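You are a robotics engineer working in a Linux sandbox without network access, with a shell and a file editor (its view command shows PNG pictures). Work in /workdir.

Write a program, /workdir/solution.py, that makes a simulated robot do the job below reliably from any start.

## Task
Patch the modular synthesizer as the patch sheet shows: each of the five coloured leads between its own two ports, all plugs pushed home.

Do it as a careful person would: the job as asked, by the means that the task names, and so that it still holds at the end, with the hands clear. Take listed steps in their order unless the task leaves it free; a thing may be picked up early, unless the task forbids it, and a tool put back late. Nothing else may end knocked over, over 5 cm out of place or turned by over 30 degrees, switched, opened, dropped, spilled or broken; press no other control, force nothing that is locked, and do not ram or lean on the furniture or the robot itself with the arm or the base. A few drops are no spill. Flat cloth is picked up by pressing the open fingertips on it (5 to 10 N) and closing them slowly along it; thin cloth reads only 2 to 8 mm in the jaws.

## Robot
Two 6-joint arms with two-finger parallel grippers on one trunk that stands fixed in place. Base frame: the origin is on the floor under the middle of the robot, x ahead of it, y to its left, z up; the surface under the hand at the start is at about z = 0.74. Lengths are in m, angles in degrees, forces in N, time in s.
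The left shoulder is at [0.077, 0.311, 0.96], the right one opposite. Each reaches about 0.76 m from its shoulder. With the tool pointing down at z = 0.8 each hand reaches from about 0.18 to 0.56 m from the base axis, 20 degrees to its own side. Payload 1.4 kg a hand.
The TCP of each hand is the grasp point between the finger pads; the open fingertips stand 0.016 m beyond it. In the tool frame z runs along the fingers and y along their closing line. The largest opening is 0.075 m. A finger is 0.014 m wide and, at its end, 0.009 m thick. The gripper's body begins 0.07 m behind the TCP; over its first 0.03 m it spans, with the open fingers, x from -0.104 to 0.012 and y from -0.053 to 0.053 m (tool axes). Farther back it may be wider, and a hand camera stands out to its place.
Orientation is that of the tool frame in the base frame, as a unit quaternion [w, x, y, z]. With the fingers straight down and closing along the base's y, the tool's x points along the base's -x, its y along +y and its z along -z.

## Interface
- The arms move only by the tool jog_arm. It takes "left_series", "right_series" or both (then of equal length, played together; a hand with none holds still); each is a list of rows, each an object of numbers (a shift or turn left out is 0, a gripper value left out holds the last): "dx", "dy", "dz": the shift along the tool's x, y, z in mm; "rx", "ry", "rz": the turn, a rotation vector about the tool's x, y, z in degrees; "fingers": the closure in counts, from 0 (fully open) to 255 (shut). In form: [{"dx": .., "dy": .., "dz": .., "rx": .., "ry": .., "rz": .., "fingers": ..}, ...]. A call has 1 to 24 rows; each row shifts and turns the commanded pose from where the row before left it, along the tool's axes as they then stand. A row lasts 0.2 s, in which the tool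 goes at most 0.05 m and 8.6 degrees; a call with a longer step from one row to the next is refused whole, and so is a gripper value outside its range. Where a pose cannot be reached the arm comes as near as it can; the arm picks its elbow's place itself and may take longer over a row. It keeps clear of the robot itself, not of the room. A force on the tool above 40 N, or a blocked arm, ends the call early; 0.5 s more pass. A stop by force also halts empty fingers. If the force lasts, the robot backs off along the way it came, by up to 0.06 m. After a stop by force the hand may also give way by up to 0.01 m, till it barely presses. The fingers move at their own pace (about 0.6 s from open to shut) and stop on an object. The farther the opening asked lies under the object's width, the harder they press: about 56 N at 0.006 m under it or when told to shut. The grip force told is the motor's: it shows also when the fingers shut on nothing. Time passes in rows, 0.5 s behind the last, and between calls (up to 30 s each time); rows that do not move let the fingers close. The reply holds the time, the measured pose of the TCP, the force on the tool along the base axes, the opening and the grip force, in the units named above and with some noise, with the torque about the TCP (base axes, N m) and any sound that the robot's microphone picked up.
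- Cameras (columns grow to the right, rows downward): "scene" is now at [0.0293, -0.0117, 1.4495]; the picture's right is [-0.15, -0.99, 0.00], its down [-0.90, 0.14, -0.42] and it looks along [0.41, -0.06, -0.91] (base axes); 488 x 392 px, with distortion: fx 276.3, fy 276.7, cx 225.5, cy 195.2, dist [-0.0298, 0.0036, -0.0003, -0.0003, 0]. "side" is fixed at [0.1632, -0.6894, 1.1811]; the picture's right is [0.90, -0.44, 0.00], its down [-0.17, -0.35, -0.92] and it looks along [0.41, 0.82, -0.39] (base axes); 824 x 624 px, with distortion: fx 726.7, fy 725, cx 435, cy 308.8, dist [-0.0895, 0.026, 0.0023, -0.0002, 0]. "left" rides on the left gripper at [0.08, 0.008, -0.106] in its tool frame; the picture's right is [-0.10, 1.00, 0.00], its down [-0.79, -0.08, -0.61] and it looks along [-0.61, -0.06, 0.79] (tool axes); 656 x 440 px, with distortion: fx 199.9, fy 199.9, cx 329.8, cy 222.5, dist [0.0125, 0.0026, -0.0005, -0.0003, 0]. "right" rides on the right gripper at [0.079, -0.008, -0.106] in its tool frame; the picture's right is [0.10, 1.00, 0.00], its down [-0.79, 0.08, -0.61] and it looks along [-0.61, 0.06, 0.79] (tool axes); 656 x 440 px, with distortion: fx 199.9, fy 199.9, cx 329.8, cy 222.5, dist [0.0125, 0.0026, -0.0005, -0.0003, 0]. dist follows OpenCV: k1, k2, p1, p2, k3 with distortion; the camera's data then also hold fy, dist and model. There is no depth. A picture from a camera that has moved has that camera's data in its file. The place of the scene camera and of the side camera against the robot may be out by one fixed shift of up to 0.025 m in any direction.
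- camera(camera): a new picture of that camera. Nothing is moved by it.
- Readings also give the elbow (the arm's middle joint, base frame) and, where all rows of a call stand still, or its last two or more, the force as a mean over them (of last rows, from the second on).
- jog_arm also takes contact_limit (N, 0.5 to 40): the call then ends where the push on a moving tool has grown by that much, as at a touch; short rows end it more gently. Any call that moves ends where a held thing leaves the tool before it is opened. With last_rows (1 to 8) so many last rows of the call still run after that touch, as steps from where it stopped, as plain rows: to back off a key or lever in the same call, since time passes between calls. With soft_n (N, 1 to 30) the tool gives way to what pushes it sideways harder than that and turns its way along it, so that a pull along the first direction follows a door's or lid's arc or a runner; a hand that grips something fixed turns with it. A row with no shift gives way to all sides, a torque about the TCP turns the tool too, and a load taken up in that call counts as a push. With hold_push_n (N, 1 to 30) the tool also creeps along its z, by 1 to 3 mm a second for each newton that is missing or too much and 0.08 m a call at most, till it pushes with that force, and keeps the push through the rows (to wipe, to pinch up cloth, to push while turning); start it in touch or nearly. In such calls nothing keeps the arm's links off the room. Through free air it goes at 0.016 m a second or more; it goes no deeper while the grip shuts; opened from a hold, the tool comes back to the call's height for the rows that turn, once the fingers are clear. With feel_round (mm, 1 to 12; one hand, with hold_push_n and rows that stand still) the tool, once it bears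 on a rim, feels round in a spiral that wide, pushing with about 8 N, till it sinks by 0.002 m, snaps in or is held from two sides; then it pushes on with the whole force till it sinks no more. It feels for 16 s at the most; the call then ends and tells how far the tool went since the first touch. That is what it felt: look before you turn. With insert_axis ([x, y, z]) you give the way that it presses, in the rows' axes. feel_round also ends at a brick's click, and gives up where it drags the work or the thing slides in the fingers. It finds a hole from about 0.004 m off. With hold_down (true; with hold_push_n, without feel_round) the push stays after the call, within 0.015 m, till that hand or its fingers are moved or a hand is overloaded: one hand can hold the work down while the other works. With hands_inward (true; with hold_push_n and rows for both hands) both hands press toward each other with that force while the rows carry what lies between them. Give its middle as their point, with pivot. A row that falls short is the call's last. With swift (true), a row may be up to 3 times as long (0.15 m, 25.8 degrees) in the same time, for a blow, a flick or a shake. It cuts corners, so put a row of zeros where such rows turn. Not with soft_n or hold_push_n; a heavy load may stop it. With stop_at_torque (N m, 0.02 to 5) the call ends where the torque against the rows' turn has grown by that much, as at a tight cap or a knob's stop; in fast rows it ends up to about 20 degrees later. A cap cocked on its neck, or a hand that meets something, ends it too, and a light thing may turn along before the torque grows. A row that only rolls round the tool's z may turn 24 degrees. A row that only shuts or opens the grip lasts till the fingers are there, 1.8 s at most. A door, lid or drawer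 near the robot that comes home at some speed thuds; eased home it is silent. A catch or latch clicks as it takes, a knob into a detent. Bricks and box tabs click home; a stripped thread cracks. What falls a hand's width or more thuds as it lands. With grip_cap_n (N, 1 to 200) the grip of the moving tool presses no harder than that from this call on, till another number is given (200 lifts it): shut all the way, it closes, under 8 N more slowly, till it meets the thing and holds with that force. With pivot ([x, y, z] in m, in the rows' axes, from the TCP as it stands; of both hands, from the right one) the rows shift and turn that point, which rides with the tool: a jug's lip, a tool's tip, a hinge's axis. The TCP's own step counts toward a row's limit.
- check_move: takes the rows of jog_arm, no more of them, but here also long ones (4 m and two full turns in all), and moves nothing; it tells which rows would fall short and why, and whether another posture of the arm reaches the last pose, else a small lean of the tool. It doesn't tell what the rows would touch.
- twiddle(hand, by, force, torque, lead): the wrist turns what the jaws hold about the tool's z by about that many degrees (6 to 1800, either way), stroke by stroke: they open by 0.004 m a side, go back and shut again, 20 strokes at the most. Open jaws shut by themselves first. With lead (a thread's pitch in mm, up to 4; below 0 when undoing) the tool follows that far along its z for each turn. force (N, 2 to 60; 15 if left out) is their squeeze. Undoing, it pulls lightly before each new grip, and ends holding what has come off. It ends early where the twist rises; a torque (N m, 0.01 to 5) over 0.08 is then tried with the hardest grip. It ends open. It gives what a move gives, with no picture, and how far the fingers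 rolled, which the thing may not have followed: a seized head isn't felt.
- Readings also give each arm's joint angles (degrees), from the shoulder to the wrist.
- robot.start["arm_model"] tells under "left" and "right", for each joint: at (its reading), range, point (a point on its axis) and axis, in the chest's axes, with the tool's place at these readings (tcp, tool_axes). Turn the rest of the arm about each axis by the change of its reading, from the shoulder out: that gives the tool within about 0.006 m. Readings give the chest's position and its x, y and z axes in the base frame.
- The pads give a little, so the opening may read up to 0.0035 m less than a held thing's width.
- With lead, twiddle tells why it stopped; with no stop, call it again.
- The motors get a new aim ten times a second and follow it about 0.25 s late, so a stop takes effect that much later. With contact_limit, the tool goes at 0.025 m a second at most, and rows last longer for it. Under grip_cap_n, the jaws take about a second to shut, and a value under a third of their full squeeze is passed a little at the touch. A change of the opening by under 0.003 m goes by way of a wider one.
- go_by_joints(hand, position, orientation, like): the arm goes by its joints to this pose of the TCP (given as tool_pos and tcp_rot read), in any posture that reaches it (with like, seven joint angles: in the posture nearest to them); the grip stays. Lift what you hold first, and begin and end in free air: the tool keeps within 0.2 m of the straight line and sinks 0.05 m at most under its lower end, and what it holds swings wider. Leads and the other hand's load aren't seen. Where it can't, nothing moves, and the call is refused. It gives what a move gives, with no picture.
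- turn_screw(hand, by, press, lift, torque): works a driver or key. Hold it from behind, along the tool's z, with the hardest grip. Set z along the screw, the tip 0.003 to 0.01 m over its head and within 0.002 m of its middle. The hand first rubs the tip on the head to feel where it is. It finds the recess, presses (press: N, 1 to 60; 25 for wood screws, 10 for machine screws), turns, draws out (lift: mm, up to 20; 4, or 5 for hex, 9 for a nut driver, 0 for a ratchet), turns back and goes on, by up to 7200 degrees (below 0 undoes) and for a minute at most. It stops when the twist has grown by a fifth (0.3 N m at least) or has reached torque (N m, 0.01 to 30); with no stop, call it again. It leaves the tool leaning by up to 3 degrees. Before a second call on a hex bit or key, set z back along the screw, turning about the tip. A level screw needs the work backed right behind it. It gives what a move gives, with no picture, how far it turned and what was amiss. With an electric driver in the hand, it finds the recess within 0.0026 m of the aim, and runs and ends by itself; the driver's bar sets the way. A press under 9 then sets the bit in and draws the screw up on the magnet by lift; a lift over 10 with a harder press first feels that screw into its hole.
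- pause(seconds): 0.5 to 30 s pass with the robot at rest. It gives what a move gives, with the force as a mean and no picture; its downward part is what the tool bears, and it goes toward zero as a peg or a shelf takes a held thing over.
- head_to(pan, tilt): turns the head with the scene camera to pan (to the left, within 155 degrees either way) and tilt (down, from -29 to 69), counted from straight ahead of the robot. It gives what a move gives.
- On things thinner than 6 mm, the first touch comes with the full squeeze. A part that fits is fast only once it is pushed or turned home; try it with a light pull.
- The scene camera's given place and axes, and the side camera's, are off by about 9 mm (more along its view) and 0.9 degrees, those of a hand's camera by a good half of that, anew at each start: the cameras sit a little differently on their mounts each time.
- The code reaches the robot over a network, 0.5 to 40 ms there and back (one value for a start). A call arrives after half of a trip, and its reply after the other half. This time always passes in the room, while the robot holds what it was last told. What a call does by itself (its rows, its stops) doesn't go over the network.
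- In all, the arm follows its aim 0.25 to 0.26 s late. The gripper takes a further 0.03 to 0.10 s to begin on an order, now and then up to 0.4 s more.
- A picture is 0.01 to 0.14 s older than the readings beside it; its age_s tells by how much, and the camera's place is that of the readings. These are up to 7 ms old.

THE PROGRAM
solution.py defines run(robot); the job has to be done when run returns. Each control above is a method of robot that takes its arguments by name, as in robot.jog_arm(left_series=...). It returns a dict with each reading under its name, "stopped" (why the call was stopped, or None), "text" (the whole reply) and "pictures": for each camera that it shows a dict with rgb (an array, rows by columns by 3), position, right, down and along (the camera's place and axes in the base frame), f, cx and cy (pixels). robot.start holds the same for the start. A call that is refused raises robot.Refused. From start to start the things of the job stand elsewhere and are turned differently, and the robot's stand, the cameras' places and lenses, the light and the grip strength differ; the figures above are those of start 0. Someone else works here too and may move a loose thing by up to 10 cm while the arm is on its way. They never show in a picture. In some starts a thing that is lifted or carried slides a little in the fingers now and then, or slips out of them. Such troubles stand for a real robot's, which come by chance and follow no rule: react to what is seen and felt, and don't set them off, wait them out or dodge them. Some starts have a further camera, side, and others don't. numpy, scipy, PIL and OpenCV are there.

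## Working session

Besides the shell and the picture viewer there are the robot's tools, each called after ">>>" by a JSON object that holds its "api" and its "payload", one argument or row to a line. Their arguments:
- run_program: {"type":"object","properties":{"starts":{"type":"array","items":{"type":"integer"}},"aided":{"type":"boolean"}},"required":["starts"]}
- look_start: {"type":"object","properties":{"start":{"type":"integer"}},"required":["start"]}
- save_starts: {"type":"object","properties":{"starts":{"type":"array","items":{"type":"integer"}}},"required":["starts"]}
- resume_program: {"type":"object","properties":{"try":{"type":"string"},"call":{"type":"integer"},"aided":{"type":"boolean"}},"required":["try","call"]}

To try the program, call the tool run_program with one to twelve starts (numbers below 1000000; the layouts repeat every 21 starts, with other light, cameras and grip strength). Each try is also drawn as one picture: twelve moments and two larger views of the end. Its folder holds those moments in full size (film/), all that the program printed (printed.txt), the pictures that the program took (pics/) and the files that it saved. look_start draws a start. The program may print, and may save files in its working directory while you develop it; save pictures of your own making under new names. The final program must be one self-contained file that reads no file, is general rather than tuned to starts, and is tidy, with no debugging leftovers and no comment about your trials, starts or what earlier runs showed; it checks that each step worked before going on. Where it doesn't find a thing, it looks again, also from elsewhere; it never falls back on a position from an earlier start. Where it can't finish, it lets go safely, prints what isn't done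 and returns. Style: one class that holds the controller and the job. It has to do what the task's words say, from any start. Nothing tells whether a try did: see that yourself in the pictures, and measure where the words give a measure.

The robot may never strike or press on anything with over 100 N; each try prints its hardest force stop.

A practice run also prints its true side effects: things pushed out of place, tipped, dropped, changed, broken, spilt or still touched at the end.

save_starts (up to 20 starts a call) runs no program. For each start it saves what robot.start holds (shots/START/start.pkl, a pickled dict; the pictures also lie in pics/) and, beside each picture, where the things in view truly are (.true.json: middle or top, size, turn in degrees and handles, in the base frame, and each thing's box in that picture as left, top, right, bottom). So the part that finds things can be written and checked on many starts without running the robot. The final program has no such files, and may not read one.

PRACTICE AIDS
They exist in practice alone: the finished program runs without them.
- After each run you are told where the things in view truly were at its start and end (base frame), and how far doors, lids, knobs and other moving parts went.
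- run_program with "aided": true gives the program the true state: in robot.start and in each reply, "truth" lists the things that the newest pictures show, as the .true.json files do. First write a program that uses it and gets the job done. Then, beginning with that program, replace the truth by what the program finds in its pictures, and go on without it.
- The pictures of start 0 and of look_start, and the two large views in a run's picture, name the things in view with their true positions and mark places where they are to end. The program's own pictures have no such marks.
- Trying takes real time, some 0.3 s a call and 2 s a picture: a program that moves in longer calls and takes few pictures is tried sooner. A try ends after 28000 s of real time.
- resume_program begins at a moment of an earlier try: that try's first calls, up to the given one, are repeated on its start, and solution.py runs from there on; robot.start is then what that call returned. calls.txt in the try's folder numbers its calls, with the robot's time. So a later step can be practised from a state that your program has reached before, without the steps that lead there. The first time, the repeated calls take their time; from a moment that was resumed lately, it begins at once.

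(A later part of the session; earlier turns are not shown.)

```bash
cd /workdir && cp -r src src_052 && cp solution.py final_052.py && sed -n 1,420p solution.py
```

```text
"""Patches the modular synthesizer with two arms.

A lead is picked up by one plug and lifted, so that the other hand can take the dangling plug upright.
The first hand then lets go and takes its own plug anew in the same way. Each hand brings its plug over
its port by sight, feels the pin into the hole and presses until the plug snaps home.
"""
from collections import Counter
from itertools import combinations, compress, islice, product
from types import SimpleNamespace

import cv2
import numpy as np
from scipy.optimize import least_squares
from scipy.spatial.transform import Rotation

X, Y, Z = np.eye(3)
HANDS = ("left", "right")
OTHER = {"left": "right", "right": "left"}
SIDE = {"left": 1, "right": -1}

TABLE_Z = 0.74
PANEL_Z = 0.7895
SYNTH_HALF = (0.076, 0.183)
# Lower than this z, a hand's camera keeps ahead of this x so as to clear the robot's own base.
TRUNK_X, TRUNK_Z = 0.21, 0.905

# The panel's ports from left to right, back row first, and the patch sheet's list.
PORT_NAMES = (
    "SEQUENCER PITCH", "OSCILLATOR PITCH", "WOBBLE SINE", "FILTER CUTOFF",
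    "FILTER HIGH", "ENVELOPE GATE", "AMPLIFIER LEVEL",
    "SEQUENCER GATE", "OSCILLATOR RAMP", "WOBBLE SQUARE", "FILTER IN",
    "FILTER LOW", "ENVELOPE OUT", "AMPLIFIER IN")
PORTS = {name: np.array([(-0.008, -0.052)[i // 7], 0.048 * (3 - i % 7), 0.0])
         for i, name in enumerate(PORT_NAMES)}
PATCH = {
    "red": ("SEQUENCER PITCH", "OSCILLATOR PITCH"),
    "green": ("WOBBLE SINE", "FILTER CUTOFF"),
    "yellow": ("OSCILLATOR RAMP", "FILTER IN"),
    "white": ("ENVELOPE OUT", "AMPLIFIER LEVEL"),
    "blue": ("FILTER LOW", "AMPLIFIER IN"),
}
# The leads whose plugs, once in, bar the way to a lead's ports in the back row.
IN_THE_WAY = {"red": ("yellow",), "green": ("blue", "yellow"), "white": ("blue",)}
MODULES = tuple(dict.fromkeys(name.split()[0] for name in PORT_NAMES))
# The panel's lines between modules (y), its words' heights and widths (mm), and its knobs.
DIVIDERS = (0.168, 0.12, 0.072, 0.024, -0.072, -0.12, -0.168)
WORD_SIZES = {
    "PITCH": (7.4, 30), "SINE": (7.4, 23.3), "CUTOFF": (7.4, 38.7), "HIGH": (7.4, 24.8), "GATE": (7.4, 27),
    "LEVEL": (7.4, 32.3), "RAMP": (7.4, 30), "SQUARE": (6.2, 34.5), "IN": (7.4, 9.5), "LOW": (7.4, 23),
    "OUT": (7.4, 21.3), "SEQUENCER": (5, 41), "OSCILLATOR": (5, 41.5), "WOBBLE": (6.8, 41.5),
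    "FILTER": (7.4, 35), "ENVELOPE": (5.6, 41.5), "AMPLIFIER": (5.6, 41.5)}
KNOBS = [np.array([0.050, 0.048 * (3 - i), 0.0]) for i in range(7)]
# Patches of the panel that fix a camera's place: x, y, half their length and width, and their own error.
MARKS = np.array(
    [(x, y, 0.0105, 0.0105, 0.0001) for x, y, _ in PORTS.values()]
    + [(x + 0.0165, y, 0.0055, WORD_SIZES[name.split()[1]][1] / 2000 + 0.002, 0.0004)
       for name, (x, y, _) in PORTS.items()]
    + [(-0.071, y, 0.006, 0.01, 0.0002) for y in DIVIDERS] + [(0.026, y, 0.01, 0.01, 0.0003) for y in DIVIDERS[1:-1]])
# A lead's hue, how far it may be off, and its least strength of colour.
DYES = {"red": (32, 22, 0.35), "yellow": (84, 22, 0.5), "green": (157, 36, 0.3), "blue": (248, 32, 0.3)}

# A plug's own z runs from its middle toward its pin. Its outline, in mm: place along z, distance
# from the axis, how far the edge faces along z, weight, and whether it has the lead's colour.
PIN_TIP, RIM, PLUG_RADIUS = 0.0255, 0.0125, 0.0055
OUTLINE = np.array([(z, side * r, facing, weight, dyed) for side in (-1, 1) for z, r, facing, weight, dyed in (
    *[(z, 5.5, 0, 1, 1) for z in (-12, -7, -2, 3, 7, 10.5)], (-16, 4.25, -0.64, 2, 1),
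    (-20, 3, 0, 1, 1), (-23.5, 3, 0, 1, 1), (-30, 2.1, 0, 0.7, 1), (12.5, 3.7, 1, 2.5, 1),
    *[(z, 1.75, 0, 0.6, 0) for z in (15.5, 19, 22.5)], (25.4, 0.1, 1, 0.4, 0))])
# Places beside a plug, in the same form, where neither an edge nor its colour belongs.
BARE = np.array([(z, side * r, 0) for side in (-1, 1) for z, r in (
    (-33, 6), (-27, 6), (-9, 9), (0, 9), (9, 9), (17, 5.5), (21, 5.5), (25, 5.5))])
OUTLINE_SHARES = OUTLINE[:, 3] / OUTLINE[:, 3].sum()
# A finger's corners (x, z) in the tool's axes.
FINGER = ((0.008, 0.017), (-0.008, 0.017), (-0.07, -0.04), (0.01, -0.04))
# Points round the half-shut fingers, the gripper's body and the camera, tight and with some room to spare.
HULL = np.array([(x, side * (y + spare), z) for side in (-1, 1) for spare in (0, 0.007, 0.014) for x, y, z in (
    (0.008, 0.029, 0), (-0.025, 0.025, 0), (0.008, 0.036, -0.02), (-0.045, 0.028, -0.02), (0.008, 0.043, -0.04),
    (-0.03, 0.04, -0.04), (-0.07, 0.03, -0.04), (0.012, 0.053, -0.07), (-0.045, 0.053, -0.07), (0.085, 0.015, -0.085))])
FINGERTIPS = np.array([[0.0065, -0.0393, 0.016], [0.0065, 0.0393, 0.016]])

# What is estimated from the pictures: the synthesizer's x, y and turn, and for each arm its
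# joints' fixed errors, their play, and the error of its camera's mount.
SYNTH = slice(0, 3)
OFFSET = {"left": slice(3, 9), "right": slice(21, 27)}
PLAY = {"left": slice(9, 15), "right": slice(27, 33)}
MOUNT = {"left": slice(15, 21), "right": slice(33, 39)}
SYNTH_SPREAD = np.array([0.02, 0.02, 0.04])
PLAY_SPREAD = np.radians([0.2, 0.2, 0.2, 0.3, 0.3, 0.3])
ARM_SPREAD = np.r_[np.radians([1.5, 1.5, 1.5, 3, 3, 3]), PLAY_SPREAD, [0.006] * 3, [0.007] * 3]

# How far each joint trails its aim, and how stiff it is in N m for each radian.
FRICTION_LAG = np.radians([0.2, 0.4, 0.4, 0.4, 0.25, 0.3])
JOINT_STIFFNESS = np.array([80, 80, 80, 20, 10, 10])
# How far each joint sags beyond its motor, in radians for each metre of the hand's lever about it.
SAG = np.array([0, 0.022, 0.01, 0.04, 0.18, 0])

# Closures of the fingers, and the openings that show a plug or a cable to be held.
OPEN, WIDE, AJAR, LOOSE, SHUT = 0, 40, 150, 187, 255
PLUG_WIDTHS, CABLE_WIDTHS = (0.0075, 0.0125), (0.0006, 0.005)
# Where a plug's middle belongs in the tool's axes.
GRIP = (0.0035, 0, 0.013)
# How far behind a plug's middle its cable is taken where the plug itself can't be got at.
BY_CABLE = 0.044

# How hard a plug is pushed at the first, second and third try.
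PUSHES = (20, 23, 26)
# Heights above its home at which a plug is looked for in its port.
RISES = np.array([0, 0.005, 0.01])
# How much deeper a pin reads, for each newton, than it truly is.
FLEX = 0.00038
# A pin that is let down reads this much short of where it was aimed.
LANDS_SHORT = 0.002

# How far the tool leans while it holds a plug upright, and the left hand's bearing at the panel.
SLANT, PANEL_YAW = 60, -32
# Its bearings at the front row, the best first: they lay the cable's loop away from the lead's other port.
FRONT_YAWS = (-10, -17, -24)
# The pitch at which a lying plug that points at the hand is taken ready for plugging in.
LEAN_BACK = -27

# Stances (x, y, z, yaw, pitch) of the left hand; the right hand's are their mirror images.
PARK = (0.32, 0.30, 0.98, -10, 15)
OVERVIEWS = ((0.33, 0.15, 0.97, 0, 0), (0.48, 0.25, 0.94, 0, 14),
             (0.38, 0.28, 0.96, 0, 0), (0.28, 0.12, 0.92, -20, -10))
LIFT_LYING = (0.40, 0.0, 1.19, -35, 75)
LIFT_UPRIGHT = ((0.35, 0.04, 0.90, -52, 50), (0.34, 0.07, 1.0, -55, 28), (0.34, 0.07, 1.08, -55, 16))
LIFT_REVERSED = (0.35, 0.06, 1.15, -55, 34)
HAND_DOWN = ((0.42, 0.06, 1.17, -10, 60), (0.46, 0.12, 1.14, 20, 43), (0.46, 0.11, 1.05, 35, 24))
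STAND_BACK = ((0.44, 0.19, 1.06, 15, 25), (0.34, 0.19, 0.97, -30, 40))
SPREAD_TAKER = ((0.37, 0.085, 0.83, -70, 57), (0.38, 0.125, 0.865, -70, 58), (0.38, 0.115, 0.89, -55, 60))
SPREAD_HOLDER = ((0.39, 0.05, 1.04, -55, 25), (0.39, 0.09, 0.98, -58, 42), (0.38, 0.115, 0.89, -55, 60))
PUT_DOWN = ((0.34, -0.13, 1.12, -60, 45), (0.34, -0.11, 1.06, -60, 35),
            (0.34, 0.05, 0.97, -60, 20), (0.34, 0.15, 0.79, -60, 10))
INSPECT = (0.39, 0.085, 0.89, -42, 60)
# Views of a dangling plug: how far before and above it the tool stands, its yaw and its pitch.
GLANCES = ((0.07, 0.05, -80, 55), (0.08, 0.085, -35, 40), (0.08, 0.085, -85, 40), (0.07, 0.06, -42, 52))
CATCH_YAWS = (-52, -66, -40, -85, -98)
HEAD_VIEWS = ((0, 58), (-12, 52), (12, 52), (0, 66))
CHECKS = ((0.36, 0.10, 0.93, -10, 45), (0.38, 0.12, 0.89, -25, 60),
          (0.40, 0.20, 0.93, -50, 50), (0.42, 0.11, 0.96, 0, 30))
SURVEY = ((0.40, 0.17, 0.98, -10, 10), (0.36, 0.16, 0.90, -45, 55), (0.44, 0.15, 0.88, 5, 30))

# The grain and half the size of the drawing that pictures of the panel are matched against.
TEXEL = 0.00025
TEXTURE_HALF = (0.095, 0.19)


def turn(axis, degrees):
    return Rotation.from_rotvec(np.radians(degrees) * axis).as_matrix()


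def frame(position, axes=np.eye(3)):
    pose = np.eye(4)
    pose[:3, :3], pose[:3, 3] = axes, position
    return pose


def carry(pose, points):
    return np.asarray(points) @ pose[:3, :3].T + pose[:3, 3]


def nudge(pose, twist):
    """Shifts a pose and turns it about its own origin; the twist is in base axes."""
    return frame(pose[:3, 3] + twist[:3],
                 Rotation.from_rotvec(twist[3:]).as_matrix() @ pose[:3, :3])


def twist_between(start, end):
    return np.r_[end[:3, 3] - start[:3, 3],
                 Rotation.from_matrix(end[:3, :3] @ start[:3, :3].T).as_rotvec()]


def in_full(stance):
    return np.r_[stance, 0.0][:6]


def shifted(stance, shift):
    return in_full(stance) + np.r_[shift, 0, 0, 0]


def tool_pose(stance):
    """A stance is x, y, z, yaw, pitch and maybe roll: fingers down, then leaning by pitch toward the bearing yaw."""
    yaw, pitch, roll = in_full(stance)[3:]
    return frame(stance[:3], turn(Z, yaw) @ turn(X, roll) @ turn(Y, 180 - pitch))


def stance_of(pose):
    ahead = unit(np.cross(pose[:3, 1], Z))
    pitch = np.arctan2(pose[:3, 2] @ ahead, -pose[:3, 0] @ ahead)
    return np.r_[pose[:3, 3], bearing(ahead), np.degrees([pitch, np.arcsin(pose[2, 1])])]


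def sided(hand, stances):
    """Stances are written for the left hand and mirrored for the right."""
    return np.array(stances, float) * [1, SIDE[hand], 1, SIDE[hand], 1]


def astride(spot, yaw, pitch):
    """The stance over a spot on the table in which the leaning fingers' ends come down on either side of it."""
    return [*spot - 0.0115 * np.tan(np.radians(pitch)) * heading(yaw), yaw, pitch]


def heading(degrees):
    return turn(Z, degrees) @ X


def bearing(vector):
    return np.degrees(np.arctan2(vector[1], vector[0]))


def unit(vector):
    return vector / np.sqrt(np.einsum("...i,...i", vector, vector))[..., None]


def blur(image, sigma):
    return cv2.GaussianBlur(image, (0, 0), sigma)


def make_view(picture):
    """A picture without distortion, with its lens and its camera's pose."""
    lens = np.array([[picture["f"], 0, picture["cx"]],
                     [0, picture.get("fy", picture["f"]), picture["cy"]], [0, 0, 1]])
    rgb = np.asarray(picture["rgb"], np.float32) / 255
    maps = cv2.initUndistortRectifyMap(lens, np.array(picture.get("dist", [0.0] * 5), float),
                                       None, lens, rgb.shape[1::-1], cv2.CV_32FC1)
    rgb = cv2.remap(rgb, *maps, cv2.INTER_CUBIC, borderMode=cv2.BORDER_REPLICATE).clip(0, 1)
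    axes = np.array([picture["right"], picture["down"], picture["along"]]).T
    return SimpleNamespace(rgb=rgb, grey=rgb.mean(axis=2), clear=np.ones(rgb.shape[:2], np.float32), lens=lens,
                           pose=frame(picture["position"], Rotation.from_matrix(axes).as_matrix()))


def project(view, points, pose=None):
    pose = view.pose if pose is None else pose
    matrix = view.lens @ pose[:3, :3].T
    local = matrix @ np.reshape(points, (-1, 3)).T - (matrix @ pose[:3, 3])[:, None]
    return (local[:2] / np.maximum(local[2], 1e-3)).T.reshape(*np.shape(points)[:-1], 2)


def sample(image, pixels):
    """Reads an image between its pixels; what lies outside it reads as zero."""
    flat = pixels.reshape(-1, 2).astype(np.float32)
    padded = np.resize(flat, (-(-len(flat) // 512), 512, 2))
    values = cv2.remap(image, padded, None, cv2.INTER_LINEAR)
    return values.reshape(-1, *image.shape[2:])[:len(flat)].reshape(pixels.shape[:-1] + image.shape[2:])


def grid(xs, ys, z):
    return np.stack(np.broadcast_arrays(xs[:, None], ys[None, :], z), axis=-1)


def peak(scores):
    """The place (column, row) and height of a score map's best value."""
    row, column = np.unravel_index(scores.argmax(), scores.shape)
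    place = np.array([column, row], float)
    for k, line, at in ((0, scores[row], column), (1, scores[:, column], row)):
        if 0 < at < len(line) - 1:
            a, b, c = line[at - 1:at + 2]
            place[k] += 0.5 * (a - c) / min(a - 2 * b + c, -1e-9)
    return place, scores[row, column]


def plug_pose(middle, axis, up=Z):
    """A plug's pose; its x lies as near to the direction up as it can."""
    across = unit(np.cross(axis, up))
    return frame(middle, np.column_stack([np.cross(across, axis), across, axis]))


def held_as(pose):
    """A plug in a hand: its pose and its pin's tip in the tool's axes, the pitch that sets it upright,
    and whether it can be plugged in like that."""
    slant = np.degrees(np.arctan2(pose[0, 2], pose[2, 2]))
    fits = 50 < slant < 73 and 0.001 < pose[:3, 3] @ pose[:3, 2] < 0.02
    return SimpleNamespace(pose=pose, tip=carry(pose, PIN_TIP * Z), slant=slant, fits=fits,
                           by_cable=pose[:3, 3] @ pose[:3, 2] > 0.03)


def tint(view, colour, lying=False):
    """For each pixel, from 0 to 1, how well it fits a lead's colour; only a lying plug is well lit."""
    light = view.rgb / view.table
    red, green, blue = np.log(light + 0.1).transpose(2, 0, 1)
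    a, b = 0.87 * (red - green), (red + green) / 2 - blue
    strength, shade = np.hypot(a, b), light.mean(axis=2)
    if colour == "white":
        most, darkest = (0.3, 1.0) if lying else (0.5, 0.25)
        fit = ((most - strength) / 0.15).clip(0, 1) * ((shade - darkest) / 0.35).clip(0, 1)
    else:
        hue, width, least = DYES[colour]
        off = (np.degrees(np.arctan2(b, a)) - hue + 180) % 360 - 180
        fit = (2.2 * (1 - abs(off) / width)).clip(0, 1) * ((strength - least) / 0.2).clip(0, 1)
    return fit if lying else np.maximum(fit, (2.5 * (0.4 - shade)).clip(0, 0.6))


def differs(light, least):
    """Where a picture's light, as a logarithm against the table's, shows something else than table or shadow."""
    shade = light.mean(axis=2)
    return (np.linalg.norm(light - shade[..., None], axis=2) > least) | (shade > 1.3 * least) | (shade < -5 * least)


def bulky_parts(view):
    """Where a view shows things that are thicker than a lead."""
    other = differs(np.log(view.rgb / view.table + 0.1) - 0.25, 0.22).astype(np.uint8)
    return np.float32(cv2.morphologyEx(other, cv2.MORPH_OPEN, np.ones((13, 13))))


def edge_colours(view):
    """The picture in a form in which a step of shade or of colour counts alike in light and shadow."""
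    light = np.log(view.rgb / view.table + 0.4).astype(np.float32)
    shade = light.mean(axis=2, keepdims=True)
    return 2 * light - shade


def outline(view, middles, axes, shape=OUTLINE):
    """Where the outlines of such plugs show, and the outward direction there."""
    middles, axes = middles[..., None, :], axes[..., None, :]
    sight = unit(view.pose[:3, 3] - middles)
    across = unit(np.cross(axes, sight))
    along, out, facing = shape[:, :1] / 1000, shape[:, 1:2] / 1000, shape[:, 2:3]
    bulge = (along == RIM) * np.sqrt(np.maximum(PLUG_RADIUS ** 2 - out ** 2, 0))
    deep = -np.sign((sight * axes).sum(-1, keepdims=True)) * np.cross(across, axes)
    points = middles + along * axes + out * across + bulge * deep
    pixels = project(view, points)
    tangent = project(view, points + 0.001 * (np.sqrt(1 - facing ** 2) * axes - facing * np.sign(out) * across))
    normals = unit(tangent - pixels + 1e-9)[..., ::-1] * (1, -1)
    outward = project(view, points + 0.001 * (np.sign(out) * (facing < 1) * across + facing * axes)) - pixels
    return pixels, normals * np.sign((normals * outward).sum(-1, keepdims=True))


def draw_word(texture, word, middle, size, shade):
    ink = cv2.putText(np.zeros((100, 600), np.uint8), word, (10, 70), cv2.FONT_HERSHEY_SIMPLEX, 2, 255, 9)
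    left, top, width, height = cv2.boundingRect(ink)
    row, column = np.round((np.array(middle) - np.divide(size, 2) + TEXTURE_HALF) / TEXEL).astype(int)
    rows, columns = np.round(np.divide(size, TEXEL)).astype(int)
    ink = cv2.resize(ink[top:top + height, left:left + width], (columns, rows), interpolation=cv2.INTER_AREA)
    patch = texture[row:row + rows, column:column + columns]
    patch += (shade - patch) * ink[::-1, ::-1] / 255


def draw_panel():
    """The panel in grey, from above: rows run along its x, columns along its y."""
    xs, ys = (np.arange(-half, half, TEXEL) + TEXEL / 2 for half in TEXTURE_HALF)
    x, y = xs[:, None], ys[None, :]
    texture = np.full((len(xs), len(ys)), 0.7, np.float32)
    for line in DIVIDERS:
        texture[:, abs(ys - line) < 0.0005] = 0.25
        texture[np.hypot(abs(x) - 0.069, abs(y - line) - 0.006) < 0.0018] = 0.42
    texture[abs(xs - 0.026) < 0.0058] = 0.2
    for word, (left, right) in zip(MODULES, zip(DIVIDERS, DIVIDERS[1:])):
        draw_word(texture, word, (0.0262, (left + right) / 2), np.divide(WORD_SIZES[word], 1000), 0.7)
    for name, (px, py, _) in PORTS.items():
        word = name.split()[1]
        draw_word(texture, word, (px + 0.0165, py), np.divide(WORD_SIZES[word], 1000), 0.15)
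        for radius, shade in ((0.0087, 0.15), (0.0068, 0.75), (0.0021, 0.1)):
            texture[np.hypot(x - px, y - py) < radius] = shade
    for px, py, _ in KNOBS:
        texture[np.hypot(x - px - 0.002, y - py) < 0.008] = 0.15
    texture[:, abs(ys) > 0.168] = 0.28
    texture[xs < -0.074] = 0.13
    texture[xs > 0.074] = 0.5
    return blur(texture, 1.0)


class Setback(Exception):
    """A step did not work; the job goes on from how things then stand."""


class Patcher:
    """The controller of both arms, and the job."""

    def __init__(self, robot):
        self.robot = robot
        self.texture = draw_panel()
        self.state = np.zeros(39)
        self.doubt = np.diag(np.r_[SYNTH_SPREAD, ARM_SPREAD, ARM_SPREAD] ** 2)
        self.snapped = False
        self.table = {}
        self.standing = {}
        self.home = set()
        self.yaws = {}
        self.visits = Counter()
        self.tried = []
        self.kinked = False
        self.bumps = 0
        self.arms = {}
        for hand in HANDS:
            model = robot.start["arm_model"][hand]
            chest = np.array(robot.start["chest position"])
            used = [0, 1, 3, 4, 5, 6]
            self.arms[hand] = SimpleNamespace(
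                held=None, joints=np.radians(model["at"])[used],
                zero=np.radians(model["at"])[used], limits=np.radians(model["range"])[used],
                points=np.array(model["point"])[used] + chest, axes=unit(np.array(model["axis"])[used]),
                tool=frame(np.array(model["tcp"]) + chest,
                           Rotation.from_matrix(np.array(model["tool_axes"]).T).as_matrix()))
        self.take_readings(robot.start)
        for hand, arm in self.arms.items():
            arm.command, arm.stance = arm.read, stance_of(arm.read)
            arm.mount = np.linalg.inv(arm.read) @ make_view(robot.start["pictures"][hand]).pose

    # Seeing the panel

    def find_synth(self, view):
        """The panel's pose and the match's quality, from a wide view."""
        step = 0.0025
        template = cv2.resize(blur(self.texture, 5), None, fx=TEXEL / step, fy=TEXEL / step,
                              interpolation=cv2.INTER_AREA)
        template = template - blur(template, 5)
        xs, ys = np.arange(-0.25, 0.25, step), np.arange(-0.5, 0.5, step)
        best = (-1, None)
        for yaw in range(-45, 46, 2):
            plane = frame([0.55, 0, PANEL_Z], turn(Z, yaw))
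            flat = sample(view.grey, project(view, carry(plane, grid(xs, ys, 0.0))))
            place, score = peak(cv2.matchTemplate(flat - blur(flat, 5), template, cv2.TM_CCOEFF_NORMED))
            if score > best[0]:
                middle = place[::-1] * step + (xs[0], ys[0]) + TEXTURE_HALF
                best = (score, plane @ frame([*middle, 0]))
        return best[1], best[0]

    def render_panel(self, view, pose):
        """How the panel would look from a camera at this pose."""
        local = np.linalg.inv(pose) @ self.synth
```

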